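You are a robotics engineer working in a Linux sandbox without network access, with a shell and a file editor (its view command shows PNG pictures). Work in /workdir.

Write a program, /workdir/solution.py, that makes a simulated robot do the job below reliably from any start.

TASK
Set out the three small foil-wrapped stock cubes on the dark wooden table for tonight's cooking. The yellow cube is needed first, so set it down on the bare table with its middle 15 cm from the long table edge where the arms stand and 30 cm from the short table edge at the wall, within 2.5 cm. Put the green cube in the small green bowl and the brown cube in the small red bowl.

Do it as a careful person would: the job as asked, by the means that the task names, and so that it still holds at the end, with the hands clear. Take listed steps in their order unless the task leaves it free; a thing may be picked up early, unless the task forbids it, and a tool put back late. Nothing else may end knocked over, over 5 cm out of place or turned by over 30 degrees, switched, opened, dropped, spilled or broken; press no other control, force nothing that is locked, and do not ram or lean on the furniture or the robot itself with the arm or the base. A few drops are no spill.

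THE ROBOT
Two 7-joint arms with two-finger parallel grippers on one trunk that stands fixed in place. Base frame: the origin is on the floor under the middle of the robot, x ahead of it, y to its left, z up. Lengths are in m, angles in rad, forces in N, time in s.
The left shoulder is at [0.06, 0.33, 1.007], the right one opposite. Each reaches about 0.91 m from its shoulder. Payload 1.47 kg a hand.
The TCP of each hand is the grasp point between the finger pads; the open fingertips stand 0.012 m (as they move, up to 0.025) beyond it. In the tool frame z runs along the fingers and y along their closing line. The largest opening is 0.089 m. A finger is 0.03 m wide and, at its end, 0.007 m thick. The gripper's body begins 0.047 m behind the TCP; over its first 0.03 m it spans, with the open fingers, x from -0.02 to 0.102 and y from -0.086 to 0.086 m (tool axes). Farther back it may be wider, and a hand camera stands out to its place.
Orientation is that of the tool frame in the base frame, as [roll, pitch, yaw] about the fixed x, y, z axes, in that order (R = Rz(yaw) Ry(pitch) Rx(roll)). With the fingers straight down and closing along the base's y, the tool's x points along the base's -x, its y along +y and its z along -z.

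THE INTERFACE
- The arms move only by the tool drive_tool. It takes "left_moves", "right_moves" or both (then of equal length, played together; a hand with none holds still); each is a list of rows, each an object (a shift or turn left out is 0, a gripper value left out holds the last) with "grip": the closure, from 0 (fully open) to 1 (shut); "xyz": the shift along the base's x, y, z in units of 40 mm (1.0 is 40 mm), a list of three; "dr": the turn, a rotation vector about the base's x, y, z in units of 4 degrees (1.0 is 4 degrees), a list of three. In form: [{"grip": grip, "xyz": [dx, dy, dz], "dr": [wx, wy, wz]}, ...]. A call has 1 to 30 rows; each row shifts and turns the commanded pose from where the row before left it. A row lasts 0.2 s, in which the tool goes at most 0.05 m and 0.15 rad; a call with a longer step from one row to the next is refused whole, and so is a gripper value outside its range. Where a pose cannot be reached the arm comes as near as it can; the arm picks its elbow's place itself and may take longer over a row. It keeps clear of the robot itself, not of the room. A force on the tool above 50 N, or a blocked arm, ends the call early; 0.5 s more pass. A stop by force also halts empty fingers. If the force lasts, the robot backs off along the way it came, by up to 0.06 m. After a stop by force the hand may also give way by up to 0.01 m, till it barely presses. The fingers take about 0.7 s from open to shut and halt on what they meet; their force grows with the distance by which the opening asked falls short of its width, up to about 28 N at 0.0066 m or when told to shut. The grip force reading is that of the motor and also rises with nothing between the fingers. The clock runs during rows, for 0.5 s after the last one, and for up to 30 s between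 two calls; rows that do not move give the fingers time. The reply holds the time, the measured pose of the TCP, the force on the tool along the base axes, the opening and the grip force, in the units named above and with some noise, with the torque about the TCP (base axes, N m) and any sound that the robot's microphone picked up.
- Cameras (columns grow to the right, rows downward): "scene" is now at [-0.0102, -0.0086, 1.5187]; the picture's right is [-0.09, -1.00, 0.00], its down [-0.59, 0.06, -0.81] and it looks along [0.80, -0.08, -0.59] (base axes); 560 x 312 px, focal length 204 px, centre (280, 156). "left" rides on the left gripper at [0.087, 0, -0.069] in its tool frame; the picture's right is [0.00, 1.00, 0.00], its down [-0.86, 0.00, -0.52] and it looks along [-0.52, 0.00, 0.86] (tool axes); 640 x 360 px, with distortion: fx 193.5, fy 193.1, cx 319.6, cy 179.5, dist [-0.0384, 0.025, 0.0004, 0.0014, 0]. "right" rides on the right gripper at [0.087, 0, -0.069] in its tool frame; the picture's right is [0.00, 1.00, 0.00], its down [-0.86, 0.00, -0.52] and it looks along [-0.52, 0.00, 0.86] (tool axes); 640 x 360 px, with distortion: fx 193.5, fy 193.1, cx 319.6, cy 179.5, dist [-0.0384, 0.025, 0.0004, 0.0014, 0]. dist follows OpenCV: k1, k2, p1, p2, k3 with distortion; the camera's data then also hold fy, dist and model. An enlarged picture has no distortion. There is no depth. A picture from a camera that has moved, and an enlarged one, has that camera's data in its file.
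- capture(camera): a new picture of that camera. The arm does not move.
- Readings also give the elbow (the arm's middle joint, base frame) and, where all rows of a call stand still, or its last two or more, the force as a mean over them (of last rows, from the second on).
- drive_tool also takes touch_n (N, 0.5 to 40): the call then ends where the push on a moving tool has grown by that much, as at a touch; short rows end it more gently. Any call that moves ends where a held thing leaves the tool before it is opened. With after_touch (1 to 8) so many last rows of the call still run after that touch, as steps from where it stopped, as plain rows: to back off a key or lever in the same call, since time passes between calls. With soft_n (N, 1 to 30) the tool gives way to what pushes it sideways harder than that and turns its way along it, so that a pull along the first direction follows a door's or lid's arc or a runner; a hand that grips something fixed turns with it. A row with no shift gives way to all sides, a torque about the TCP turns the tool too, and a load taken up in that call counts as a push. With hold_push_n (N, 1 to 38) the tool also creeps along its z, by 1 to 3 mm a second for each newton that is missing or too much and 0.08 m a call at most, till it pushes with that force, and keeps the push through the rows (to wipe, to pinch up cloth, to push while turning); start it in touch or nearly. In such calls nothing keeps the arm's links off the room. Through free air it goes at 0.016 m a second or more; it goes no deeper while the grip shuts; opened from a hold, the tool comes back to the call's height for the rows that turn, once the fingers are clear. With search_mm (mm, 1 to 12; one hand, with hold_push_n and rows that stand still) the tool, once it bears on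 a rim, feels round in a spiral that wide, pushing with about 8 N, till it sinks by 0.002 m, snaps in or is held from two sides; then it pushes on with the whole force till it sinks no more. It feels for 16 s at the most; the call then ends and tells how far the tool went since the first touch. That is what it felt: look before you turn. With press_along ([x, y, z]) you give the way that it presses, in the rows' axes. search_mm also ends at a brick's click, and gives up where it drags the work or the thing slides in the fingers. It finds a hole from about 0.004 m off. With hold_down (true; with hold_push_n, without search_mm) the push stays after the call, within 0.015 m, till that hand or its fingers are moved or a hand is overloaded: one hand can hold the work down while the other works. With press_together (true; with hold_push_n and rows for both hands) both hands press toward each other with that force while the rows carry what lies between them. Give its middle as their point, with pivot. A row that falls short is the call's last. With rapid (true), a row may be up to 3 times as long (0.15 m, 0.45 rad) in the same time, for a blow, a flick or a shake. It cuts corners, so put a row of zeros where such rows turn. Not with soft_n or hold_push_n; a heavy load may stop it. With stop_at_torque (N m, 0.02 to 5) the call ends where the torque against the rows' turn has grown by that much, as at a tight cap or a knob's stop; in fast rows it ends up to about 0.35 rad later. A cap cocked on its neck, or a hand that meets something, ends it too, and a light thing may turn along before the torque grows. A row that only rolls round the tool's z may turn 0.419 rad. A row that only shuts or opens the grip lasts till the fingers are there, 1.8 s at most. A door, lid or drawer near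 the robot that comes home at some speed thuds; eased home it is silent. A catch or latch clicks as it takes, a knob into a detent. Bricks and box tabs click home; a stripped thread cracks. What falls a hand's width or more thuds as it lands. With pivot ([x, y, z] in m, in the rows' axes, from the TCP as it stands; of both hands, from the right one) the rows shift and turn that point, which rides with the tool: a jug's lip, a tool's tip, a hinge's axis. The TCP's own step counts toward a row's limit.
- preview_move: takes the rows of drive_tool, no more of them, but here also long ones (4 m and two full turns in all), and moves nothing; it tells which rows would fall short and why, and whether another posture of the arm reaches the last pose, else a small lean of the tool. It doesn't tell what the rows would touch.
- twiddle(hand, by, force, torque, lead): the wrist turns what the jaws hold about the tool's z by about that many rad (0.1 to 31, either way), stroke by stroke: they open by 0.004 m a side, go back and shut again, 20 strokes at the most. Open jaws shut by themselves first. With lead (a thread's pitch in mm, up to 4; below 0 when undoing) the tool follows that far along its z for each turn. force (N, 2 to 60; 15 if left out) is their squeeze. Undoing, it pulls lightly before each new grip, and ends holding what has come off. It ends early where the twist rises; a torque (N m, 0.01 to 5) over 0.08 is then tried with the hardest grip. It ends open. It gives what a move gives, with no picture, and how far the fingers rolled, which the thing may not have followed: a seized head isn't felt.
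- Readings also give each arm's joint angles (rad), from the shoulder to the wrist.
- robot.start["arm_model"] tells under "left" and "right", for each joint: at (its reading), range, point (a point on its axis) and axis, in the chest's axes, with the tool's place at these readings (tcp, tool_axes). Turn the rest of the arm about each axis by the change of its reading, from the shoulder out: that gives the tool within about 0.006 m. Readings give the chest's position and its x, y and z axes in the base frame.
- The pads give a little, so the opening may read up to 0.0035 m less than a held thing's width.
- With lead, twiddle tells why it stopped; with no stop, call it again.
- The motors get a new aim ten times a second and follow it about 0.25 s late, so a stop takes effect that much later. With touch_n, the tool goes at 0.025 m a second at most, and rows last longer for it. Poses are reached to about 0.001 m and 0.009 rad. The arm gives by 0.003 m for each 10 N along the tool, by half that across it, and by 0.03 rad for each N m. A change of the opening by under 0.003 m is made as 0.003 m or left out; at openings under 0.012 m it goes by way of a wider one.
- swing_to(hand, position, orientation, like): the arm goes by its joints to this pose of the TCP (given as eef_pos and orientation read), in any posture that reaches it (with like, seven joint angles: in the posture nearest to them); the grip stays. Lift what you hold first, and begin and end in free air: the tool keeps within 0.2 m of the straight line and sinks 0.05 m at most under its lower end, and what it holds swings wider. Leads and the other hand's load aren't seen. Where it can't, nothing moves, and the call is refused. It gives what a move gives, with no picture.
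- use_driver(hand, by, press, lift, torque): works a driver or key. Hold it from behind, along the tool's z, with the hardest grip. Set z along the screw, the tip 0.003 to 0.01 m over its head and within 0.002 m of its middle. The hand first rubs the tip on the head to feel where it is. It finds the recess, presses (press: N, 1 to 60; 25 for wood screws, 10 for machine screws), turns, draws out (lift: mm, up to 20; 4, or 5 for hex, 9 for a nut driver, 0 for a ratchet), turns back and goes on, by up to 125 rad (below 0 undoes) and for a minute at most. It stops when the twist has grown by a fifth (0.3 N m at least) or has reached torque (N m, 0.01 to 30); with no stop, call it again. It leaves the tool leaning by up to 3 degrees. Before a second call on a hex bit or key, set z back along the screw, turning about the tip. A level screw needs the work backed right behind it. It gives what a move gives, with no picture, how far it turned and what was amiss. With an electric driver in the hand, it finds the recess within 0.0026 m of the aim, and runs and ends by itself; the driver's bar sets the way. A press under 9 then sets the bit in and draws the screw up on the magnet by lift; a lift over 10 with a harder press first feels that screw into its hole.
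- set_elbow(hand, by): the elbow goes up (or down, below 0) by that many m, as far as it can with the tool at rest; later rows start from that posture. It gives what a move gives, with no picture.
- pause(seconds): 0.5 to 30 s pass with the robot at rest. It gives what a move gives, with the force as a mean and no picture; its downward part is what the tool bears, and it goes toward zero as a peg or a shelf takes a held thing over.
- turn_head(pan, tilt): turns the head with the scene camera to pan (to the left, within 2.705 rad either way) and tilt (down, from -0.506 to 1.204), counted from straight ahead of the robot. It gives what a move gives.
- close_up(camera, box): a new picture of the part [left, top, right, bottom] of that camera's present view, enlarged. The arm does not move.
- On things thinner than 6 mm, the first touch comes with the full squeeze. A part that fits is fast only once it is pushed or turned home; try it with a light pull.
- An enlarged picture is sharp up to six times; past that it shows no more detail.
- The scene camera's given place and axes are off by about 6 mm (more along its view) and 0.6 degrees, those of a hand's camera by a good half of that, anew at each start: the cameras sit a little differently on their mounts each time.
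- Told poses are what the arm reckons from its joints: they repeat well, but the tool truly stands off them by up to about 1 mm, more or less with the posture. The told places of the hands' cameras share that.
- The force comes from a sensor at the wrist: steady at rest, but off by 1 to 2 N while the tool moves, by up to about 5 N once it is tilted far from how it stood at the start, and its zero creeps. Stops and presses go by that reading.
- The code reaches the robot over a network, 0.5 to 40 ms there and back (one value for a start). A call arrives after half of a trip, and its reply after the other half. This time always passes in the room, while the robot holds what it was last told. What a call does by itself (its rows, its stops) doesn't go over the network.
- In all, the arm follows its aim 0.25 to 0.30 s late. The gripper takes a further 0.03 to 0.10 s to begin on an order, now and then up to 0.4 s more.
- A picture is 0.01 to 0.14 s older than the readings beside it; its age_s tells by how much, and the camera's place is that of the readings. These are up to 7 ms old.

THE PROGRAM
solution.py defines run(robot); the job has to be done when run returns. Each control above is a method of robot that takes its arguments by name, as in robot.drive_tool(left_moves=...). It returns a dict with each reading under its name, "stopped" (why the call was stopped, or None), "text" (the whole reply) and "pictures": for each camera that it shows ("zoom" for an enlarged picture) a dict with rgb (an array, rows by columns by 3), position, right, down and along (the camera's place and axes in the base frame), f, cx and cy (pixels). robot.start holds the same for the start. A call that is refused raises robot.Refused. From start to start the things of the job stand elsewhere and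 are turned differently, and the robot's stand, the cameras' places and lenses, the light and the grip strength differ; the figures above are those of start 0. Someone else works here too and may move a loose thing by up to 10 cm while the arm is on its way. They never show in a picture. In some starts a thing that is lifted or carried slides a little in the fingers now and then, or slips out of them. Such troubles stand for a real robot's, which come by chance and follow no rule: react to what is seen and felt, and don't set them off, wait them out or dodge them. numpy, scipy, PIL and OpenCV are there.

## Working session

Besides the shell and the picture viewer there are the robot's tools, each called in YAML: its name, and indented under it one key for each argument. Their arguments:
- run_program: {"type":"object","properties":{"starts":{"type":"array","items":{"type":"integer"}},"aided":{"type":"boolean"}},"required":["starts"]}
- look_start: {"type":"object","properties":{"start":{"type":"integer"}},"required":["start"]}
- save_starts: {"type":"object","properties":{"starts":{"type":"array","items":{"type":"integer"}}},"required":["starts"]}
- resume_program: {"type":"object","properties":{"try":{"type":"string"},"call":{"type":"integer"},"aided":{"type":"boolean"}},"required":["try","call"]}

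Start 0 reads:
time: 0.0
left_eef_pos: [0.3831, 0.0815, 1.207]
left_orientation: [-3.142, 0.0, 3.139]
left_ft_force: [0.0, 0.0, 0.0]
left_moment: [0.0, 0.0, 0.0]
left_gripper_width: 0.0888
left_finger_force: 0.2
left_joint angles: [0.616, -0.133, 0.035, 1.485, 0.005, 1.787, -2.491]
left_elbow: [0.0702, 0.3211, 1.304]
right_eef_pos: [0.3266, -0.2163, 1.1912]
right_orientation: [3.142, 0.0, 3.14]
right_ft_force: [0.0, 0.0, 0.0]
right_moment: [0.0, 0.0, 0.0]
right_gripper_width: 0.0888
right_finger_force: 0.0
right_joint angles: [1.169, -0.625, -0.435, 1.866, -0.258, 1.847, -2.402]
right_elbow: [0.0282, -0.4609, 1.2719]
chest position: [-0.0001, 0.0002, 1.0072]
chest axes: [[1.0, -0.0004, 0.0], [0.0004, 1.0, 0.0], [0.0, 0.0, 1.0]]
head pan, tilt: [-0.094, 0.63]
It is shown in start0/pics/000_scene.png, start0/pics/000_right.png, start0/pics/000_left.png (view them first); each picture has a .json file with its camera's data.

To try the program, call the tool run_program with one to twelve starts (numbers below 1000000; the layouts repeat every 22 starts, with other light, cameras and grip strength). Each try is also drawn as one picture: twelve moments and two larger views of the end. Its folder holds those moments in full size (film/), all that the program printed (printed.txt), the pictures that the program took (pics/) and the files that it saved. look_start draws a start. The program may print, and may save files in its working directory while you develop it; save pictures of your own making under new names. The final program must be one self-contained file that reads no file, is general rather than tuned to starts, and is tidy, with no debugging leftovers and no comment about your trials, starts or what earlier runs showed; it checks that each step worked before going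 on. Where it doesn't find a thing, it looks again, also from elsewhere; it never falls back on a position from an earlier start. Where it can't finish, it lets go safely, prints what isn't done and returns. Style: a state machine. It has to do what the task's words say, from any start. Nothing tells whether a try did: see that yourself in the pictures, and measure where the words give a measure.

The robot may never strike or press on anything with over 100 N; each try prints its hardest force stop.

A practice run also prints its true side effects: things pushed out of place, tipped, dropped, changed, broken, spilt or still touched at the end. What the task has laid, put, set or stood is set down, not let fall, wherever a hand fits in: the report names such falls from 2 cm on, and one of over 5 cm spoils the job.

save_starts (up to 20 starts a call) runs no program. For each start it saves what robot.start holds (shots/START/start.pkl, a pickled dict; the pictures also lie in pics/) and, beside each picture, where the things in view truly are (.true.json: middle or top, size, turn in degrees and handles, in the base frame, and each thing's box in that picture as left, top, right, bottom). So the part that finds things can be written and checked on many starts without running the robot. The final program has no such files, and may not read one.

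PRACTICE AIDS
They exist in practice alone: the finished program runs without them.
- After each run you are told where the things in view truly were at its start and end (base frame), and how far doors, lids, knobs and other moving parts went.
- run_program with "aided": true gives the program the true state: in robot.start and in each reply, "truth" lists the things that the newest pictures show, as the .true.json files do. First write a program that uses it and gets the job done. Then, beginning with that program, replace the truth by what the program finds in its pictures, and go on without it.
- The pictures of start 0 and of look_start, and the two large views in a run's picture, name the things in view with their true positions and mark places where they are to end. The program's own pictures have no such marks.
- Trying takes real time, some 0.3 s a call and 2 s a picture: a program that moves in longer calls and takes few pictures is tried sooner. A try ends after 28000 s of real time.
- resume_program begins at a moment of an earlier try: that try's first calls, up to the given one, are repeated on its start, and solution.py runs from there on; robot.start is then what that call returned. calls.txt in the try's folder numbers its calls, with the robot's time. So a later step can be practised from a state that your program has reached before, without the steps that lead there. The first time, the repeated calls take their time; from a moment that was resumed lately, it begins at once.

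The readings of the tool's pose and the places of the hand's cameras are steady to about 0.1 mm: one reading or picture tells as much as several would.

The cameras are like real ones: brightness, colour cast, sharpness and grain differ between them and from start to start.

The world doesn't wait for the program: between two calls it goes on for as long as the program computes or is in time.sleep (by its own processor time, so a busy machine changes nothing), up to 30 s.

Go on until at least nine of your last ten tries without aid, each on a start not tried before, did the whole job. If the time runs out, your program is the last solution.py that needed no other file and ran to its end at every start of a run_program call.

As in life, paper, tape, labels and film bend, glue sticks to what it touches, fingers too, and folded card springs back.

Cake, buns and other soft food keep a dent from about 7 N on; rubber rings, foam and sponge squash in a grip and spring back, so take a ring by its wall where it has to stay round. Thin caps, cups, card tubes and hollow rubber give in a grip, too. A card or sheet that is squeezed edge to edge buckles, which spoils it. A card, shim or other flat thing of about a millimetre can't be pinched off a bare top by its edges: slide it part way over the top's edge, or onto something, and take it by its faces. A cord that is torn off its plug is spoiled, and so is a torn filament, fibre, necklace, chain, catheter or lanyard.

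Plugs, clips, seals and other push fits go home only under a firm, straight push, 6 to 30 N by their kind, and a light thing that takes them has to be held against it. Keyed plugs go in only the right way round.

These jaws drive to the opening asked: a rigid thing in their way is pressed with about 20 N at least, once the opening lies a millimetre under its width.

```bash
cd /workdir; ls -laR . | head -50; cat start0/pics/*.json; nproc; python3 -V
```

```text
.:
total 16
drwxr-xr-x  4 agent agent 4096 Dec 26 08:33 .
drwxr-xr-x 22 root  root  4096 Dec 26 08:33 ..
drwxr-xr-x  2 agent agent 4096 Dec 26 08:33 pics
drwxr-xr-x  3 agent agent 4096 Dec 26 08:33 start0

./pics:
total 8
drwxr-xr-x 2 agent agent 4096 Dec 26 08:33 .
drwxr-xr-x 4 agent agent 4096 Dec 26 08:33 ..

./start0:
total 12
drwxr-xr-x 3 agent agent 4096 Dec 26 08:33 .
drwxr-xr-x 4 agent agent 4096 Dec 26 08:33 ..
drwxr-xr-x 2 agent agent 4096 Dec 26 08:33 pics

./start0/pics:
total 948
drwxr-xr-x 2 agent agent   4096 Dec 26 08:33 .
drwxr-xr-x 3 agent agent   4096 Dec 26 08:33 ..
-rw-r--r-- 1 agent agent    271 Jan  1  1970 000_left.json
-rw-r--r-- 1 agent agent 340013 Jan  1  1970 000_left.png
-rw-r--r-- 1 agent agent    269 Jan  1  1970 000_right.json
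-rw-r--r-- 1 agent agent 299159 Jan  1  1970 000_right.png
-rw-r--r-- 1 agent agent    201 Jan  1  1970 000_scene.json
-rw-r--r-- 1 agent agent 302001 Jan  1  1970 000_scene.png
{"position": [0.2967, 0.081, 1.2771], "right": [0.001, 1.0, 0.0004], "down": [0.8561, -0.0011, 0.5168], "along": [0.5168, -0.0002, -0.8561], "f": 193.5, "cx": 319.6, "cy": 179.5, "fy": 193.1, "dist": [-0.0384, 0.025, 0.0004, 0.0014, 0], "model": "radial", "age_s": 0.035}{"position": [0.2397, -0.2166, 1.2602], "right": [0.001, 1.0, 0.0003], "down": [0.856, -0.0011, 0.517], "along": [0.517, -0.0003, -0.856], "f": 193.5, "cx": 319.6, "cy": 179.5, "fy": 193.1, "dist": [-0.0384, 0.025, 0.0004, 0.0014, 0], "model": "radial", "age_s": 0.025}{"position": [-0.0102, -0.0086, 1.5187], "right": [-0.0937, -0.9956, 0.0], "down": [-0.5868, 0.0552, -0.8079], "along": [0.8043, -0.0757, -0.5894], "f": 203.7, "cx": 280.0, "cy": 156.0, "age_s": 0.037}2
Python 3.13.15
```

View /workdir/start0/pics/000_scene.png

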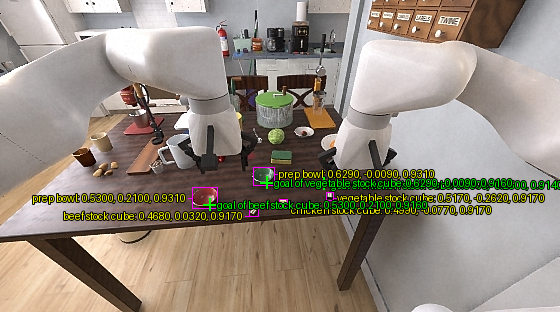

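View /workdir/start0/pics/000_right.png

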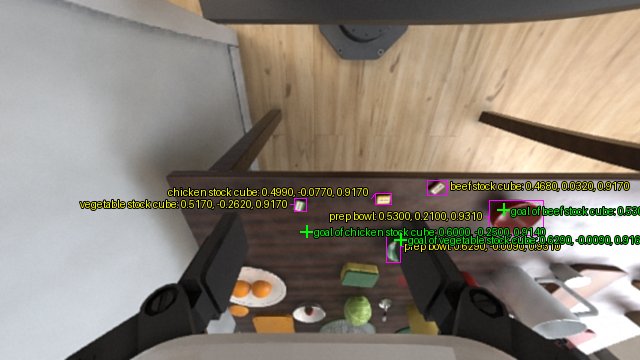

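View /workdir/start0/pics/000_left.png

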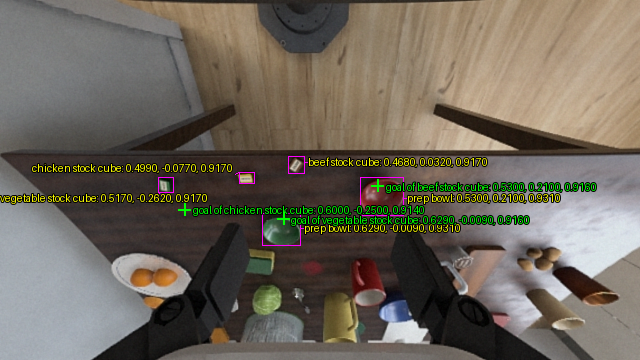

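save_starts:
  starts: [0,1,2,3,4,5,6,7,8,9,10,11,12,13,14,15,16,17,18,19]

```text
shots/0: start.pkl, pics/000_scene.true.json, pics/000_right.true.json, pics/000_left.true.json
shots/1: start.pkl, pics/000_scene.true.json, pics/000_right.true.json, pics/000_left.true.json
shots/2: start.pkl, pics/000_scene.true.json, pics/000_right.true.json, pics/000_left.true.json
shots/3: start.pkl, pics/000_scene.true.json, pics/000_right.true.json, pics/000_left.true.json
shots/4: start.pkl, pics/000_scene.true.json, pics/000_right.true.json, pics/000_left.true.json
shots/5: start.pkl, pics/000_scene.true.json, pics/000_right.true.json, pics/000_left.true.json
shots/6: start.pkl, pics/000_scene.true.json, pics/000_right.true.json, pics/000_left.true.json
shots/7: start.pkl, pics/000_scene.true.json, pics/000_right.true.json, pics/000_left.true.json
shots/8: start.pkl, pics/000_scene.true.json, pics/000_right.true.json, pics/000_left.true.json
shots/9: start.pkl, pics/000_scene.true.json, pics/000_right.true.json, pics/000_left.true.json
shots/10: start.pkl, pics/000_scene.true.json, pics/000_right.true.json, pics/000_left.true.json
shots/11: start.pkl, pics/000_scene.true.json, pics/000_right.true.json, pics/000_left.true.json
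shots/12: start.pkl, pics/000_scene.true.json, pics/000_right.true.json, pics/000_left.true.json
shots/13: start.pkl, pics/000_scene.true.json, pics/000_right.true.json, pics/000_left.true.json
shots/14: start.pkl, pics/000_scene.true.json, pics/000_right.true.json, pics/000_left.true.json
shots/15: start.pkl, pics/000_scene.true.json, pics/000_right.true.json, pics/000_left.true.json
shots/16: start.pkl, pics/000_scene.true.json, pics/000_right.true.json, pics/000_left.true.json
shots/17: start.pkl, pics/000_scene.true.json, pics/000_right.true.json, pics/000_left.true.json
shots/18: start.pkl, pics/000_scene.true.json, pics/000_right.true.json, pics/000_left.true.json
shots/19: start.pkl, pics/000_scene.true.json, pics/000_right.true.json, pics/000_left.true.json
```

save_starts:
  starts: [20,21,22,23,24,25,26,27,28,29,30,31,32,33,34,35,36,37,38,39]

```text
shots/20: start.pkl, pics/000_scene.true.json, pics/000_right.true.json, pics/000_left.true.json
shots/21: start.pkl, pics/000_scene.true.json, pics/000_right.true.json, pics/000_left.true.json
shots/22: start.pkl, pics/000_scene.true.json, pics/000_right.true.json, pics/000_left.true.json
shots/23: start.pkl, pics/000_scene.true.json, pics/000_right.true.json, pics/000_left.true.json
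shots/24: start.pkl, pics/000_scene.true.json, pics/000_right.true.json, pics/000_left.true.json
shots/25: start.pkl, pics/000_scene.true.json, pics/000_right.true.json, pics/000_left.true.json
shots/26: start.pkl, pics/000_scene.true.json, pics/000_right.true.json, pics/000_left.true.json
shots/27: start.pkl, pics/000_scene.true.json, pics/000_right.true.json, pics/000_left.true.json
shots/28: start.pkl, pics/000_scene.true.json, pics/000_right.true.json, pics/000_left.true.json
shots/29: start.pkl, pics/000_scene.true.json, pics/000_right.true.json, pics/000_left.true.json
shots/30: start.pkl, pics/000_scene.true.json, pics/000_right.true.json, pics/000_left.true.json
shots/31: start.pkl, pics/000_scene.true.json, pics/000_right.true.json, pics/000_left.true.json
shots/32: start.pkl, pics/000_scene.true.json, pics/000_right.true.json, pics/000_left.true.json
shots/33: start.pkl, pics/000_scene.true.json, pics/000_right.true.json, pics/000_left.true.json
shots/34: start.pkl, pics/000_scene.true.json, pics/000_right.true.json, pics/000_left.true.json
shots/35: start.pkl, pics/000_scene.true.json, pics/000_right.true.json, pics/000_left.true.json
shots/36: start.pkl, pics/000_scene.true.json, pics/000_right.true.json, pics/000_left.true.json
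shots/37: start.pkl, pics/000_scene.true.json, pics/000_right.true.json, pics/000_left.true.json
shots/38: start.pkl, pics/000_scene.true.json, pics/000_right.true.json, pics/000_left.true.json
shots/39: start.pkl, pics/000_scene.true.json, pics/000_right.true.json, pics/000_left.true.json
```

```bash
cd /workdir; ls shots/0 shots/0/pics; cat shots/0/pics/000_scene.true.json; echo; python3 -c "
import pickle
d=pickle.load(open('shots/0/start.pkl','rb'))
for k,v in d.items():
    if k=='pictures':
        for c,p in v.items(): print(c,{a:(b if a!='rgb' else b.shape) for a,b in p.items()})
    else: print(k,repr(v))
"
```

```text
shots/0:
pics
start.pkl

shots/0/pics:
000_left.json
000_left.png
000_left.true.json
000_right.json
000_right.png
000_right.true.json
000_scene.json
000_scene.png
000_scene.true.json
{"time_s": 0.0, "things": [{"name": "chicken stock cube", "centre": [0.499, -0.077, 0.917], "size": [0.028, 0.022, 0.014], "yaw": 94.0, "tilt": 0, "foot_top_z": [0.91, 0.924], "box": [279, 199, 287, 206]}, {"name": "edge of the table", "top": [0.59, -0.25, 0.91], "size": [0.2, 0.22], "yaw": 180.0}, {"name": "vegetable stock cube", "centre": [0.517, -0.262, 0.917], "size": [0.028, 0.022, 0.014], "yaw": -17.0, "tilt": 0, "foot_top_z": [0.91, 0.924], "box": [326, 192, 333, 200]}, {"name": "bowl", "top": [0.629, -0.009, 0.916], "size": [0.039, 0.039], "yaw": -83.0}, {"name": "beef stock cube", "centre": [0.468, 0.032, 0.917], "size": [0.028, 0.022, 0.014], "yaw": -34.0, "tilt": 0, "foot_top_z": [0.91, 0.924], "box": [249, 207, 258, 216]}, {"name": "bowl", "top": [0.53, 0.21, 0.916], "size": [0.039, 0.039], "yaw": -125.0}, {"name": "prep bowl", "centre": [0.53, 0.21, 0.931], "size": [0.09, 0.086, 0.041], "yaw": -125.0, "tilt": 0, "foot_top_z": [0.91, 0.951], "box": [192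, 187, 217, 208]}, {"name": "prep bowl", "centre": [0.629, -0.009, 0.931], "size": [0.09, 0.086, 0.041], "yaw": -83.0, "tilt": 0, "foot_top_z": [0.91, 0.951], "box": [253, 167, 274, 185]}]}
stopped None
text 'time: 0.0\nleft_eef_pos: [0.3831, 0.0815, 1.207]\nleft_orientation: [-3.142, 0.0, 3.139]\nleft_ft_force: [0.0, 0.0, 0.0]\nleft_moment: [0.0, 0.0, 0.0]\nleft_gripper_width: 0.0888\nleft_finger_force: 0.2\nleft_joint angles: [0.616, -0.133, 0.035, 1.485, 0.005, 1.787, -2.491]\nleft_elbow: [0.0702, 0.3211, 1.304]\nright_eef_pos: [0.3266, -0.2163, 1.1912]\nright_orientation: [3.142, 0.0, 3.14]\nright_ft_force: [0.0, 0.0, 0.0]\nright_moment: [0.0, 0.0, 0.0]\nright_gripper_width: 0.0888\nright_finger_force: 0.0\nright_joint angles: [1.169, -0.625, -0.435, 1.866, -0.258, 1.847, -2.402]\nright_elbow: [0.0282, -0.4609, 1.2719]\nchest position: [-0.0001, 0.0002, 1.0072]\nchest axes: [[1.0, -0.0004, 0.0], [0.0004, 1.0, 0.0], [0.0, 0.0, 1.0]]\nhead pan, tilt: [-0.094, 0.63]'
time 0.0
left_eef_pos [0.3831, 0.0815, 1.207]
left_orientation [-3.142, 0.0, 3.139]
left_ft_force [0.0, 0.0, 0.0]
left_moment [0.0, 0.0, 0.0]
left_gripper_width 0.0888
left_finger_force 0.2
left_joint angles [0.616, -0.133, 0.035, 1.485, 0.005, 1.787, -2.491]
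left_elbow [0.0702, 0.3211, 1.304]
right_eef_pos [0.3266, -0.2163, 1.1912]
right_orientation [3.142, 0.0, 3.14]
right_ft_force [0.0, 0.0, 0.0]
right_moment [0.0, 0.0, 0.0]
right_gripper_width 0.0888
right_finger_force 0.0
right_joint angles [1.169, -0.625, -0.435, 1.866, -0.258, 1.847, -2.402]
right_elbow [0.0282, -0.4609, 1.2719]
chest position [-0.0001, 0.0002, 1.0072]
chest axes [[1.0, -0.0004, 0.0], [0.0004, 1.0, 0.0], [0.0, 0.0, 1.0]]
head pan, tilt [-0.094, 0.63]
scene {'position': array([-0.0102, -0.0086,  1.5187]), 'right': array([-0.0937, -0.9956,  0.    ]), 'down': array([-0.5868,  0.0552, -0.8079]), 'along': array([ 0.8043, -0.0757, -0.5894]), 'f': 203.7, 'cx': 280.0, 'cy': 156.0, 'age_s': 0.037, 'rgb': (312, 560, 3)}
right {'position': array([ 0.2397, -0.2166,  1.2602]), 'right': array([1.e-03, 1.e+00, 3.e-04]), 'down': array([ 0.856 , -0.0011,  0.517 ]), 'along': array([ 5.17e-01, -3.00e-04, -8.56e-01]), 'f': 193.5, 'cx': 319.6, 'cy': 179.5, 'fy': 193.1, 'dist': array([-0.0384,  0.025 ,  0.0004,  0.0014,  0.    ]), 'model': 'radial', 'age_s': 0.025, 'rgb': (360, 640, 3)}
left {'position': array([0.2967, 0.081 , 1.2771]), 'right': array([1.e-03, 1.e+00, 4.e-04]), 'down': array([ 0.8561, -0.0011,  0.5168]), 'along': array([ 5.168e-01, -2.000e-04, -8.561e-01]), 'f': 193.5, 'cx': 319.6, 'cy': 179.5, 'fy': 193.1, 'dist': array([-0.0384,  0.025 ,  0.0004,  0.0014,  0.    ]), 'model': 'radial', 'age_s': 0.035, 'rgb': (360, 640, 3)}
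arm_model {'left': {'at': [0.61593, -0.13177, 0.03491, 1.4858, 0.00454, 1.78739, -2.49076], 'range': [[-3.05433, 3.05433], [-2.02458, 2.05949], [-3.05433, 3.05433], [-0.05236, 3.15905], [-3.05433, 3.05433], [-1.65806, 3.10669], [-3.05433, 3.05433]], 'point': [[0.06, 0.33, 0.0], [0.06, 0.33, 0.0], [0.0286, 0.3523, 0.2905], [0.07, 0.3207, 0.2974], [0.3224, 0.1277, 0.4467], [0.3224, 0.1277, 0.4467], [0.3829, 0.0816, 0.3497]], 'axis': [[0.0, 0.0, -1.0], [0.5778, 0.8162, 0.0], [0.1073, -0.0759, -0.9913], [0.6057, 0.7957, 0.0046], [-0.7765, 0.5923, -0.2151], [0.6064, 0.7951, 0.0002], [-0.0002, -0.0001, 1.0]], 'slides': [False, False, False, False, False, False, False], 'tcp': [0.3829, 0.0816, 0.1999], 'tool_axes': [[-1.0, 0.0007, -0.0002], [0.0007, 1.0, 0.0001], [0.0002, 0.0001, -1.0]]}, 'right': {'at': [1.17024, -0.62518, -0.43389, 1.86593, -0.25848, 1.84638, -2.40192], 'range': [[-3.05433, 3.05433], [-2.02458, 2.05949], [-3.05433, 3.05433], [-0.05236, 3.15905], [-3.05433, 3.05433], [-1.65806, 3.10669], [-3.05433, 3.05433]], 'point': [[0.06, -0.33, 0.0], [0.06, -0.33, 0.0], [-0.0069, -0.4879, 0.2376], [0.0285, -0.4609, 0.2655], [0.2704, -0.2674, 0.4308], [0.2704, -0.2674, 0.4308], [0.3266, -0.2162, 0.3338]], 'axis': [[0.0, 0.0, 1.0], [-0.9208, 0.39, 0.0], [-0.2282, -0.5389, 0.8109], [-0.7025, 0.6678, 0.2461], [0.7113, 0.648, 0.2721], [-0.6735, 0.7392, 0.0], [0.0, 0.0, -1.0]], 'slides': [False, False, False, False, False, False, False], 'tcp': [0.3266, -0.2162, 0.184], 'tool_axes': [[-1.0, 0.0008, 0.0], [0.0008, 1.0, 0.0], [0.0, 0.0, -1.0]]}}
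```

```bash
cd /workdir; python3 -c "
import pickle,json
for s in range(40):
    d=pickle.load(open(f'shots/{s}/start.pkl','rb'))
    T={}
    for c in ['scene','left','right']:
        t=json.load(open(f'shots/{s}/pics/000_{c}.true.json'))
        if s==1 and c=='left':print(t)
    print(s,d['left_eef_pos'],d['right_eef_pos'],d['left_orientation'],d['right_orientation'],d['chest position'],d['head pan, tilt'])
"
```

```text
0 [0.3831, 0.0815, 1.207] [0.3266, -0.2163, 1.1912] [-3.142, 0.0, 3.139] [3.142, 0.0, 3.14] [-0.0001, 0.0002, 1.0072] [-0.094, 0.63]
{'time_s': 0.0, 'things': [{'name': 'chicken stock cube', 'centre': [0.489, -0.046, 0.917], 'size': [0.028, 0.022, 0.014], 'yaw': -1.0, 'tilt': 0, 'foot_top_z': [0.91, 0.924], 'box': [232, 166, 245, 180]}, {'name': 'edge of the table', 'top': [0.59, -0.25, 0.91], 'size': [0.2, 0.22], 'yaw': 180.0}, {'name': 'vegetable stock cube', 'centre': [0.49, -0.126, 0.917], 'size': [0.028, 0.022, 0.014], 'yaw': 159.0, 'tilt': 0, 'foot_top_z': [0.91, 0.924], 'box': [197, 165, 210, 181]}, {'name': 'bowl', 'top': [0.653, -0.102, 0.916], 'size': [0.039, 0.039], 'yaw': 124.0}, {'name': 'beef stock cube', 'centre': [0.622, 0.024, 0.917], 'size': [0.028, 0.022, 0.014], 'yaw': 171.0, 'tilt': 0, 'foot_top_z': [0.91, 0.924], 'box': [272, 212, 282, 225]}, {'name': 'bowl', 'top': [0.614, 0.257, 0.916], 'size': [0.039, 0.039], 'yaw': -121.0}, {'name': 'prep bowl', 'centre': [0.614, 0.257, 0.931], 'size': [0.09, 0.086, 0.041], 'yaw': -121.0, 'tilt': 0, 'foot_top_z': [0.91, 0.951], 'box': [354, 207, 392, 239]}, {'name': 'prep bowl', 'centre': [0.653, -0.102, 0.931], 'size': [0.09, 0.086, 0.041], 'yaw': 124.0, 'tilt': 0, 'foot_top_z': [0.91, 0.951], 'box': [208, 221, 244, 237]}]}
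1 [0.3697, 0.1282, 1.2145] [0.3366, -0.1995, 1.1828] [3.14, 0.0, 3.14] [-3.141, 0.0, -3.142] [-0.0001, -0.0002, 1.007] [-0.267, 0.59]
2 [0.3295, 0.2116, 1.1872] [0.3855, -0.0692, 1.2064] [3.141, 0.0, 3.141] [3.141, 0.0, 3.14] [-0.0001, 0.0, 1.0068] [0.286, 0.873]
3 [0.3813, 0.0873, 1.1889] [0.3447, -0.1856, 1.2217] [3.14, 0.0, 3.14] [-3.142, 0.002, 3.141] [0.0, -0.0001, 1.007] [0.108, 0.84]
4 [0.3685, 0.1325, 1.1815] [0.3476, -0.1803, 1.164] [-3.141, 0.0, 3.14] [3.141, 0.002, 3.141] [-0.0, -0.0, 1.007] [-0.335, 0.819]
5 [0.3328, 0.2057, 1.2341] [0.3773, -0.1058, 1.1758] [3.14, 0.002, 3.142] [-3.14, 0.002, 3.14] [-0.0001, 0.0001, 1.007] [0.023, 0.803]
6 [0.3595, 0.1561, 1.2143] [0.38, -0.0953, 1.1834] [3.142, 0.0, 3.141] [-3.138, 0.0, 3.138] [-0.0001, 0.0, 1.0068] [0.166, 0.909]
7 [0.3457, 0.1826, 1.2439] [0.3631, -0.1455, 1.1961] [3.14, 0.0, -3.141] [-3.14, 0.0, -3.14] [0.0002, 0.0001, 1.0071] [-0.131, 0.698]
8 [0.3703, 0.128, 1.163] [0.3739, -0.1152, 1.1932] [-3.141, -0.002, 3.141] [-3.141, 0.0, -3.141] [0.0001, 0.0, 1.0072] [-0.138, 0.691]
9 [0.3475, 0.1811, 1.1979] [0.3596, -0.1541, 1.242] [-3.141, 0.0, -3.141] [-3.141, 0.0, -3.14] [-0.0, -0.0001, 1.007] [-0.222, 0.848]
10 [0.3642, 0.1435, 1.2572] [0.3598, -0.1543, 1.1825] [3.141, -0.002, 3.14] [3.141, 0.0, 3.141] [-0.0001, 0.0, 1.0069] [-0.089, 0.766]
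11 [0.3794, 0.0992, 1.2009] [0.3522, -0.1719, 1.1901] [-3.14, 0.0, -3.141] [-3.14, 0.0, 3.142] [-0.0001, -0.0001, 1.007] [0.145, 0.904]
12 [0.3471, 0.1818, 1.1943] [0.3776, -0.1032, 1.214] [3.141, 0.0, -3.142] [-3.142, 0.0, 3.14] [-0.0, 0.0, 1.0069] [-0.131, 0.716]
13 [0.3632, 0.146, 1.1894] [0.3648, -0.1411, 1.2141] [3.141, 0.002, 3.14] [3.14, -0.002, 3.14] [-0.0001, -0.0, 1.0068] [0.073, 0.778]
14 [0.3584, 0.1571, 1.1846] [0.3062, -0.0918, 1.2652] [3.14, 0.0, 3.14] [3.14, 0.0, 3.141] [0.0, -0.0001, 1.0071] [-0.248, 0.764]
15 [0.3044, 0.0985, 1.2581] [0.3278, -0.214, 1.1798] [3.14, 0.0, 3.14] [3.142, 0.0, -3.141] [0.0, 0.0001, 1.0069] [-0.346, 0.86]
16 [0.3622, 0.1483, 1.2496] [0.3683, -0.134, 1.1745] [-3.14, 0.002, 3.14] [3.141, 0.001, 3.14] [0.0, 0.0001, 1.007] [-0.021, 0.616]
17 [0.3443, 0.1864, 1.2094] [0.3612, -0.1526, 1.2066] [3.141, 0.0, 3.14] [-3.136, 0.002, -3.142] [-0.0001, 0.0, 1.0072] [-0.075, 0.581]
18 [0.364, 0.145, 1.195] [0.3624, -0.1492, 1.2094] [-3.14, 0.0, 3.14] [3.142, 0.0, 3.14] [0.0001, 0.0001, 1.0071] [-0.347, 0.897]
19 [0.3684, 0.1316, 1.2472] [0.311, -0.2375, 1.2603] [-3.141, 0.0, 3.14] [-3.141, 0.0, -3.141] [-0.0002, -0.0002, 1.007] [-0.314, 0.609]
20 [0.3661, 0.1404, 1.1705] [0.3586, -0.1566, 1.2477] [3.142, 0.0, -3.14] [-3.14, 0.002, -3.141] [-0.0, -0.0001, 1.0069] [-0.005, 0.859]
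21 [0.3704, 0.2776, 1.2124] [0.3787, -0.0995, 1.1835] [-3.141, 0.0, 3.141] [-3.141, 0.0, 3.14] [0.0001, -0.0001, 1.007] [0.058, 0.609]
22 [0.3779, 0.1022, 1.1774] [0.3338, -0.2055, 1.2287] [-3.142, 0.0, 3.14] [3.142, 0.002, -3.142] [0.0, -0.0, 1.0069] [-0.077, 0.761]
23 [0.3602, 0.1528, 1.2511] [0.3608, -0.1525, 1.2038] [-3.142, -0.002, 3.14] [3.141, 0.0, -3.142] [-0.0, 0.0, 1.007] [0.187, 0.672]
24 [0.3531, 0.1707, 1.2374] [0.3806, -0.0903, 1.1752] [-3.14, 0.0, -3.141] [3.141, 0.0, 3.141] [-0.0002, 0.0001, 1.0069] [-0.11, 0.913]
25 [0.3099, 0.0801, 1.2607] [0.3546, -0.1657, 1.2406] [-3.142, 0.002, 3.14] [3.142, 0.002, -3.14] [-0.0, -0.0001, 1.0071] [-0.197, 0.675]
26 [0.3032, 0.1033, 1.2711] [0.3241, -0.2192, 1.2009] [3.141, 0.002, -3.142] [3.14, 0.0, 3.141] [-0.0001, -0.0001, 1.0071] [-0.23, 0.771]
27 [0.3424, 0.1896, 1.2661] [0.3701, -0.1294, 1.1958] [3.141, 0.0, 3.14] [3.141, 0.0, 3.14] [-0.0002, 0.0002, 1.007] [-0.113, 0.831]
28 [0.3452, 0.1852, 1.2019] [0.371, -0.1253, 1.1941] [-3.142, 0.0, 3.14] [3.14, 0.002, 3.14] [-0.0001, 0.0, 1.007] [-0.168, 0.827]
29 [0.3586, 0.158, 1.1994] [0.3617, -0.1506, 1.2249] [-3.142, 0.0, 3.142] [-3.142, 0.0, 3.14] [0.0, -0.0001, 1.007] [-0.04, 0.815]
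30 [0.3528, 0.17, 1.2199] [0.3646, -0.1444, 1.166] [-3.14, 0.002, -3.141] [-3.141, 0.0, 3.138] [0.0002, 0.0, 1.007] [0.049, 0.752]
31 [0.2945, 0.1265, 1.2713] [0.3483, -0.1787, 1.2195] [3.141, 0.0, -3.141] [3.14, 0.0, -3.141] [-0.0, -0.0, 1.0071] [0.073, 0.682]
32 [0.3011, 0.1097, 1.2619] [0.355, -0.1644, 1.2268] [3.141, 0.0, 3.14] [-3.141, 0.0, 3.141] [0.0, 0.0001, 1.0072] [-0.143, 0.721]
33 [0.3834, 0.0791, 1.1771] [0.3451, -0.1846, 1.2153] [3.141, 0.0, -3.141] [3.138, -0.003, 3.14] [-0.0001, 0.0001, 1.007] [-0.297, 0.908]
34 [0.3483, 0.1789, 1.1835] [0.3639, -0.1444, 1.2399] [3.141, 0.0, 3.141] [3.141, 0.002, -3.14] [-0.0001, -0.0001, 1.0071] [-0.031, 0.653]
35 [0.3334, 0.2054, 1.2247] [0.3102, -0.0797, 1.2448] [3.142, 0.0, 3.14] [3.141, 0.0, 3.14] [0.0, 0.0, 1.007] [-0.272, 0.834]
36 [0.333, 0.2051, 1.187] [0.305, -0.0986, 1.2517] [-3.14, 0.0, -3.14] [-3.142, 0.0, -3.142] [-0.0, 0.0, 1.0069] [0.141, 0.764]
37 [0.3678, 0.1338, 1.2347] [0.341, -0.1926, 1.1882] [-3.141, 0.0, 3.14] [3.142, 0.0, -3.141] [0.0, 0.0, 1.007] [-0.042, 0.632]
38 [0.3536, 0.1687, 1.2165] [0.3704, -0.1281, 1.2221] [3.14, 0.0, 3.142] [-3.141, 0.0, 3.14] [0.0, -0.0, 1.007] [-0.173, 0.894]
39 [0.3616, 0.1504, 1.1706] [0.3709, -0.1257, 1.231] [3.142, 0.0, 3.14] [3.141, 0.0, 3.141] [-0.0001, 0.0, 1.007] [-0.016, 0.845]
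```

```bash
cd /workdir; cat > util.py <<'E'
import pickle,json,numpy as np
def truth(s):
    T=[]
    for c in ['scene','left','right']:
        t=json.load(open(f'shots/{s}/pics/000_{c}.true.json'))
        for th in t['things']:
            th={k:v for k,v in th.items() if k!='box'}
            if th not in T:T.append(th)
    return T
def start(s): return pickle.load(open(f'shots/{s}/start.pkl','rb'))
E
python3 -c "
from util import *
for s in range(40):
    o=[]
    for t in truth(s):
        if t['name']=='bowl':continue
        p=t.get('centre',t.get('top'))
        o.append('%s %s %d'%(t['name'][:4],p,t['yaw']))
    print(s,' | '.join(o), set(tuple(t['size']) for t in truth(s)) if s%10==0 else '')
print(set((t['name'],tuple(t['size'])) for s in range(40) for t in truth(s)))
"
python3 -c "
from util import *
import cv2
for k in range(4):
    rows=[]
    for s in range(k*6,k*6+6):
        d=start(s)
        ims=[cv2.copyMakeBorder(d['scene']['rgb'],0,48,0,0,0),d['left']['rgb'],d['right']['rgb']] if 'scene' in d else [cv2.copyMakeBorder(d['pictures']['scene']['rgb'],0,48,0,0,0),d['pictures']['left']['rgb'],d['pictures']['right']['rgb']]
        rows.append(np.hstack(ims))
    cv2.imwrite(f'pics/m{k}a.png',np.vstack(rows[:3])[...,::-1])
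    cv2.imwrite(f'pics/m{k}b.png',np.vstack(rows[3:])[...,::-1])
"
```

```text
0 chic [0.499, -0.077, 0.917] 94 | edge [0.59, -0.25, 0.91] 180 | vege [0.517, -0.262, 0.917] -17 | beef [0.468, 0.032, 0.917] -34 | prep [0.53, 0.21, 0.931] -125 | prep [0.629, -0.009, 0.931] -83 {(0.028, 0.022, 0.014), (0.2, 0.22), (0.039, 0.039), (0.09, 0.086, 0.041)}
1 chic [0.489, -0.046, 0.917] -1 | edge [0.59, -0.25, 0.91] 180 | vege [0.49, -0.126, 0.917] 159 | beef [0.622, 0.024, 0.917] 171 | prep [0.614, 0.257, 0.931] -121 | prep [0.653, -0.102, 0.931] 124 
2 chic [0.464, 0.128, 0.917] 71 | edge [0.59, -0.15, 0.91] 180 | vege [0.478, -0.081, 0.917] -105 | beef [0.583, 0.186, 0.917] -74 | prep [0.624, -0.017, 0.931] -88 | prep [0.573, 0.392, 0.931] -21 
3 chic [0.538, -0.056, 0.917] 93 | edge [0.59, -0.25, 0.91] -180 | vege [0.468, -0.14, 0.917] 165 | beef [0.558, 0.051, 0.917] 94 | prep [0.539, 0.191, 0.931] -142 | prep [0.629, -0.144, 0.931] -80 
4 chic [0.538, -0.027, 0.917] 166 | edge [0.64, -0.2, 0.91] 180 | vege [0.562, -0.108, 0.917] 78 | beef [0.735, -0.003, 0.917] 29 | prep [0.721, -0.163, 0.931] -89 | prep [0.736, 0.092, 0.931] -14 
5 chic [0.605, 0.06, 0.917] -48 | edge [0.59, -0.15, 0.91] -180 | vege [0.573, -0.052, 0.917] -5 | beef [0.601, 0.222, 0.917] -92 | prep [0.501, 0.315, 0.931] -6 | prep [0.662, -0.057, 0.931] -72 
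6 chic [0.589, 0.031, 0.917] 168 | edge [0.59, -0.15, 0.91] 180 | vege [0.535, 0.009, 0.917] -140 | beef [0.713, 0.108, 0.917] -170 | prep [0.498, -0.099, 0.931] 29 
7 chic [0.58, -0.004, 0.917] 158 | edge [0.59, -0.2, 0.91] 180 | vege [0.533, -0.031, 0.917] 76 | beef [0.511, 0.148, 0.917] -86 | prep [0.495, 0.237, 0.931] 101 | prep [0.639, -0.084, 0.931] -4 
8 chic [0.665, -0.073, 0.917] 88 | edge [0.64, -0.2, 0.91] 180 | vege [0.54, -0.097, 0.917] -155 | beef [0.542, 0.069, 0.917] 59 | prep [0.625, 0.3, 0.931] 122 | prep [0.711, 0.08, 0.931] -19 
9 chic [0.619, 0.008, 0.917] 68 | edge [0.64, -0.2, 0.91] 180 | vege [0.515, -0.158, 0.917] -128 | beef [0.553, 0.055, 0.917] 140 | prep [0.561, 0.261, 0.931] -92 
10 chic [0.467, 0.056, 0.917] -126 | edge [0.59, -0.2, 0.91] 180 | vege [0.521, -0.09, 0.917] 67 | beef [0.479, 0.166, 0.917] -83 | prep [0.62, -0.011, 0.931] -169 {(0.028, 0.022, 0.014), (0.2, 0.22), (0.039, 0.039), (0.09, 0.086, 0.041)}
11 chic [0.564, -0.084, 0.917] 17 | edge [0.59, -0.25, 0.91] 180 | vege [0.522, -0.219, 0.917] 171 | beef [0.573, 0.064, 0.917] 52 | prep [0.51, 0.224, 0.931] -179 | prep [0.66, -0.07, 0.931] 180 
12 chic [0.539, 0.083, 0.917] 108 | edge [0.59, -0.2, 0.91] 180 | vege [0.466, 0.015, 0.917] -48 | beef [0.667, 0.235, 0.917] -123 | prep [0.586, 0.247, 0.931] -95 | prep [0.651, 0.014, 0.931] 34 
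13 chic [0.496, 0.066, 0.917] -173 | edge [0.59, -0.2, 0.91] -180 | vege [0.568, 0.051, 0.917] -102 | beef [0.577, 0.257, 0.917] 120 | prep [0.582, 0.138, 0.931] -17 | prep [0.609, -0.055, 0.931] -39 
14 chic [0.488, 0.113, 0.917] -162 | edge [0.59, -0.2, 0.91] 180 | vege [0.537, 0.05, 0.917] -171 | beef [0.584, 0.243, 0.917] -4 | prep [0.647, 0.156, 0.931] 122 
15 chic [0.471, 0.009, 0.917] -138 | edge [0.59, -0.25, 0.91] 180 | vege [0.494, -0.155, 0.917] -173 | beef [0.541, 0.052, 0.917] -113 | prep [0.581, -0.153, 0.931] 65 | prep [0.496, 0.16, 0.931] -166 
16 chic [0.478, 0.072, 0.917] -55 | edge [0.59, -0.2, 0.91] 180 | vege [0.533, -0.122, 0.917] 172 | beef [0.481, 0.139, 0.917] 41 | prep [0.576, -0.019, 0.931] -20 | prep [0.596, 0.217, 0.931] 167 
17 chic [0.639, 0.125, 0.917] 122 | edge [0.64, -0.2, 0.91] 180 | vege [0.535, -0.039, 0.917] -56 | beef [0.564, 0.184, 0.917] -116 | prep [0.685, -0.08, 0.931] 113 
18 chic [0.508, 0.03, 0.917] -153 | edge [0.59, -0.2, 0.91] 180 | vege [0.466, -0.043, 0.917] 120 | beef [0.626, 0.212, 0.917] 65 | prep [0.517, 0.12, 0.931] 35 | prep [0.634, -0.044, 0.931] 67 Traceback (most recent call last):
  File "<string>", line 8, in <module>
    o.append('%s %s %d'%(t['name'][:4],p,t['yaw']))
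                                         ~^^^^^^^
KeyError: 'yaw'
```

```bash
cd /workdir; python3 -c "
from util import *
for s in range(18,40):
    o=[]
    for t in truth(s):
        if t['name']=='bowl':continue
        p=t.get('centre',t.get('top'))
        o.append('%s %s %s'%(t['name'][:4],p,t.get('yaw',t)))
    print(s,' | '.join(o))
print(set((t['name'],tuple(t.get('size',[]))) for s in range(40) for t in truth(s)))
"; ls pics
```

```text
18 chic [0.508, 0.03, 0.917] -153.0 | edge [0.59, -0.2, 0.91] 180.0 | vege [0.466, -0.043, 0.917] 120.0 | beef [0.626, 0.212, 0.917] 65.0 | prep [0.517, 0.12, 0.931] 35.0 | prep [0.634, -0.044, 0.931] 67.0
19 chic [0.564, -0.095, 0.917] 80.0 | edge [0.64, -0.25, 0.91] 180.0 | vege [0.52, -0.184, 0.917] 122.0 | beef [0.561, 0.006, 0.917] -75.0 | ceil [0.34, -0.661, 1.243] {'name': 'ceiling light switch rocker', 'centre': [0.34, -0.661, 1.243], 'handles': [[0.34, -0.662, 1.223]], 'moves': 'turns', 'axis': [-1.0, 0.0, 0.0], 'pivot': [0.34, -0.662, 1.243], 'now': 7.0, 'shut_open': [-7.0, 7.0]}
20 chic [0.539, -0.012, 0.917] 81.0 | edge [0.59, -0.2, 0.91] -180.0 | vege [0.476, -0.096, 0.917] -27.0 | beef [0.579, 0.115, 0.917] 83.0 | prep [0.687, 0.1, 0.931] 40.0 | prep [0.641, -0.123, 0.931] 6.0
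21 chic [0.501, 0.068, 0.917] -20.0 | edge [0.59, -0.15, 0.91] 180.0 | vege [0.494, -0.002, 0.917] -75.0 | beef [0.575, 0.207, 0.917] -174.0 | prep [0.621, 0.344, 0.931] 175.0 | prep [0.629, 0.117, 0.931] 38.0
22 chic [0.499, -0.077, 0.917] 94.0 | edge [0.59, -0.25, 0.91] 180.0 | vege [0.517, -0.262, 0.917] -17.0 | beef [0.468, 0.032, 0.917] -34.0 | prep [0.53, 0.21, 0.931] -125.0 | prep [0.629, -0.009, 0.931] -83.0
23 chic [0.489, -0.046, 0.917] -1.0 | edge [0.59, -0.25, 0.91] 180.0 | vege [0.49, -0.126, 0.917] 159.0 | beef [0.622, 0.024, 0.917] 171.0 | prep [0.653, -0.102, 0.931] 124.0 | prep [0.614, 0.257, 0.931] -121.0
24 chic [0.464, 0.128, 0.917] 71.0 | edge [0.59, -0.15, 0.91] -180.0 | vege [0.478, -0.081, 0.917] -105.0 | beef [0.583, 0.186, 0.917] -74.0 | prep [0.624, -0.017, 0.931] -88.0 | prep [0.573, 0.392, 0.931] -21.0
25 chic [0.538, -0.056, 0.917] 93.0 | edge [0.59, -0.25, 0.91] -180.0 | vege [0.468, -0.14, 0.917] 165.0 | beef [0.558, 0.051, 0.917] 94.0 | prep [0.629, -0.144, 0.931] -80.0 | prep [0.539, 0.191, 0.931] -142.0
26 chic [0.538, -0.027, 0.917] 166.0 | edge [0.64, -0.2, 0.91] 180.0 | vege [0.562, -0.108, 0.917] 78.0 | beef [0.735, -0.003, 0.917] 29.0 | ceil [0.34, -0.611, 1.243] {'name': 'ceiling light switch rocker', 'centre': [0.34, -0.611, 1.243], 'handles': [[0.34, -0.612, 1.223]], 'moves': 'turns', 'axis': [-1.0, 0.0, 0.0], 'pivot': [0.34, -0.612, 1.243], 'now': 7.0, 'shut_open': [-7.0, 7.0]}
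27 chic [0.605, 0.06, 0.917] -49.0 | edge [0.59, -0.15, 0.91] 180.0 | vege [0.573, -0.052, 0.917] -5.0 | beef [0.601, 0.222, 0.917] -93.0 | prep [0.501, 0.315, 0.931] -6.0 | prep [0.662, -0.057, 0.931] -72.0 | ceil [0.29, -0.561, 1.243] {'name': 'ceiling light switch rocker', 'centre': [0.29, -0.561, 1.243], 'handles': [[0.29, -0.562, 1.223]], 'moves': 'turns', 'axis': [-1.0, 0.0, 0.0], 'pivot': [0.29, -0.562, 1.243], 'now': 7.0, 'shut_open': [-7.0, 7.0]}
28 chic [0.589, 0.031, 0.917] 168.0 | edge [0.59, -0.15, 0.91] 180.0 | vege [0.535, 0.009, 0.917] -140.0 | beef [0.713, 0.108, 0.917] -170.0 | prep [0.498, -0.099, 0.931] 29.0 | prep [0.63, 0.374, 0.931] -175.0 | ceil [0.29, -0.561, 1.243] {'name': 'ceiling light switch rocker', 'centre': [0.29, -0.561, 1.243], 'handles': [[0.29, -0.562, 1.223]], 'moves': 'turns', 'axis': [-1.0, 0.0, 0.0], 'pivot': [0.29, -0.562, 1.243], 'now': 7.0, 'shut_open': [-7.0, 7.0]}
29 chic [0.58, -0.004, 0.917] 158.0 | edge [0.59, -0.2, 0.91] 180.0 | vege [0.533, -0.031, 0.917] 76.0 | beef [0.511, 0.148, 0.917] -86.0 | prep [0.495, 0.237, 0.931] 101.0 | prep [0.639, -0.084, 0.931] -4.0
30 chic [0.665, -0.073, 0.917] 88.0 | edge [0.64, -0.2, 0.91] 180.0 | vege [0.54, -0.097, 0.917] -155.0 | beef [0.542, 0.069, 0.917] 59.0 | prep [0.625, 0.3, 0.931] 122.0
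31 chic [0.619, 0.008, 0.917] 68.0 | edge [0.64, -0.2, 0.91] 180.0 | vege [0.515, -0.158, 0.917] -128.0 | beef [0.553, 0.055, 0.917] 140.0
32 chic [0.467, 0.056, 0.917] -126.0 | edge [0.59, -0.2, 0.91] 180.0 | vege [0.521, -0.09, 0.917] 67.0 | beef [0.479, 0.166, 0.917] -83.0 | prep [0.62, -0.011, 0.931] -169.0
33 chic [0.564, -0.084, 0.917] 17.0 | edge [0.59, -0.25, 0.91] 180.0 | vege [0.522, -0.219, 0.917] 171.0 | beef [0.573, 0.064, 0.917] 52.0 | prep [0.51, 0.224, 0.931] -179.0 | prep [0.66, -0.07, 0.931] 180.0
34 chic [0.539, 0.083, 0.917] 108.0 | edge [0.59, -0.2, 0.91] 180.0 | vege [0.466, 0.015, 0.917] -48.0 | beef [0.667, 0.235, 0.917] -123.0 | prep [0.586, 0.247, 0.931] -95.0 | prep [0.651, 0.014, 0.931] 34.0
35 chic [0.496, 0.066, 0.917] -173.0 | edge [0.59, -0.2, 0.91] 180.0 | vege [0.568, 0.051, 0.917] -102.0 | beef [0.577, 0.257, 0.917] 120.0 | prep [0.582, 0.138, 0.931] -17.0 | prep [0.609, -0.055, 0.931] -39.0
36 chic [0.488, 0.113, 0.917] -162.0 | edge [0.59, -0.2, 0.91] -180.0 | vege [0.537, 0.05, 0.917] -171.0 | beef [0.584, 0.243, 0.917] -4.0 | prep [0.647, 0.156, 0.931] 122.0
37 chic [0.471, 0.009, 0.917] -138.0 | edge [0.59, -0.25, 0.91] 180.0 | vege [0.494, -0.155, 0.917] -173.0 | beef [0.541, 0.052, 0.917] -113.0 | prep [0.496, 0.16, 0.931] -166.0 | prep [0.581, -0.153, 0.931] 65.0
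38 chic [0.478, 0.072, 0.917] -55.0 | edge [0.59, -0.2, 0.91] 180.0 | vege [0.533, -0.122, 0.917] 172.0 | beef [0.481, 0.139, 0.917] 41.0 | prep [0.576, -0.019, 0.931] -20.0 | prep [0.596, 0.217, 0.931] 167.0
39 chic [0.639, 0.125, 0.917] 122.0 | edge [0.64, -0.2, 0.91] 180.0 | vege [0.535, -0.039, 0.917] -56.0 | beef [0.564, 0.184, 0.917] -116.0 | prep [0.685, -0.08, 0.931] 113.0 | prep [0.726, 0.069, 0.931] -81.0
{('chicken stock cube', (0.028, 0.022, 0.014)), ('ceiling light switch rocker', ()), ('edge of the table', (0.2, 0.22)), ('beef stock cube', (0.028, 0.022, 0.014)), ('vegetable stock cube', (0.028, 0.022, 0.014)), ('bowl', (0.039, 0.039)), ('prep bowl', (0.09, 0.086, 0.041))}
m0a.png
m0b.png
m1a.png
m1b.png
m2a.png
m2b.png
m3a.png
m3b.png
```

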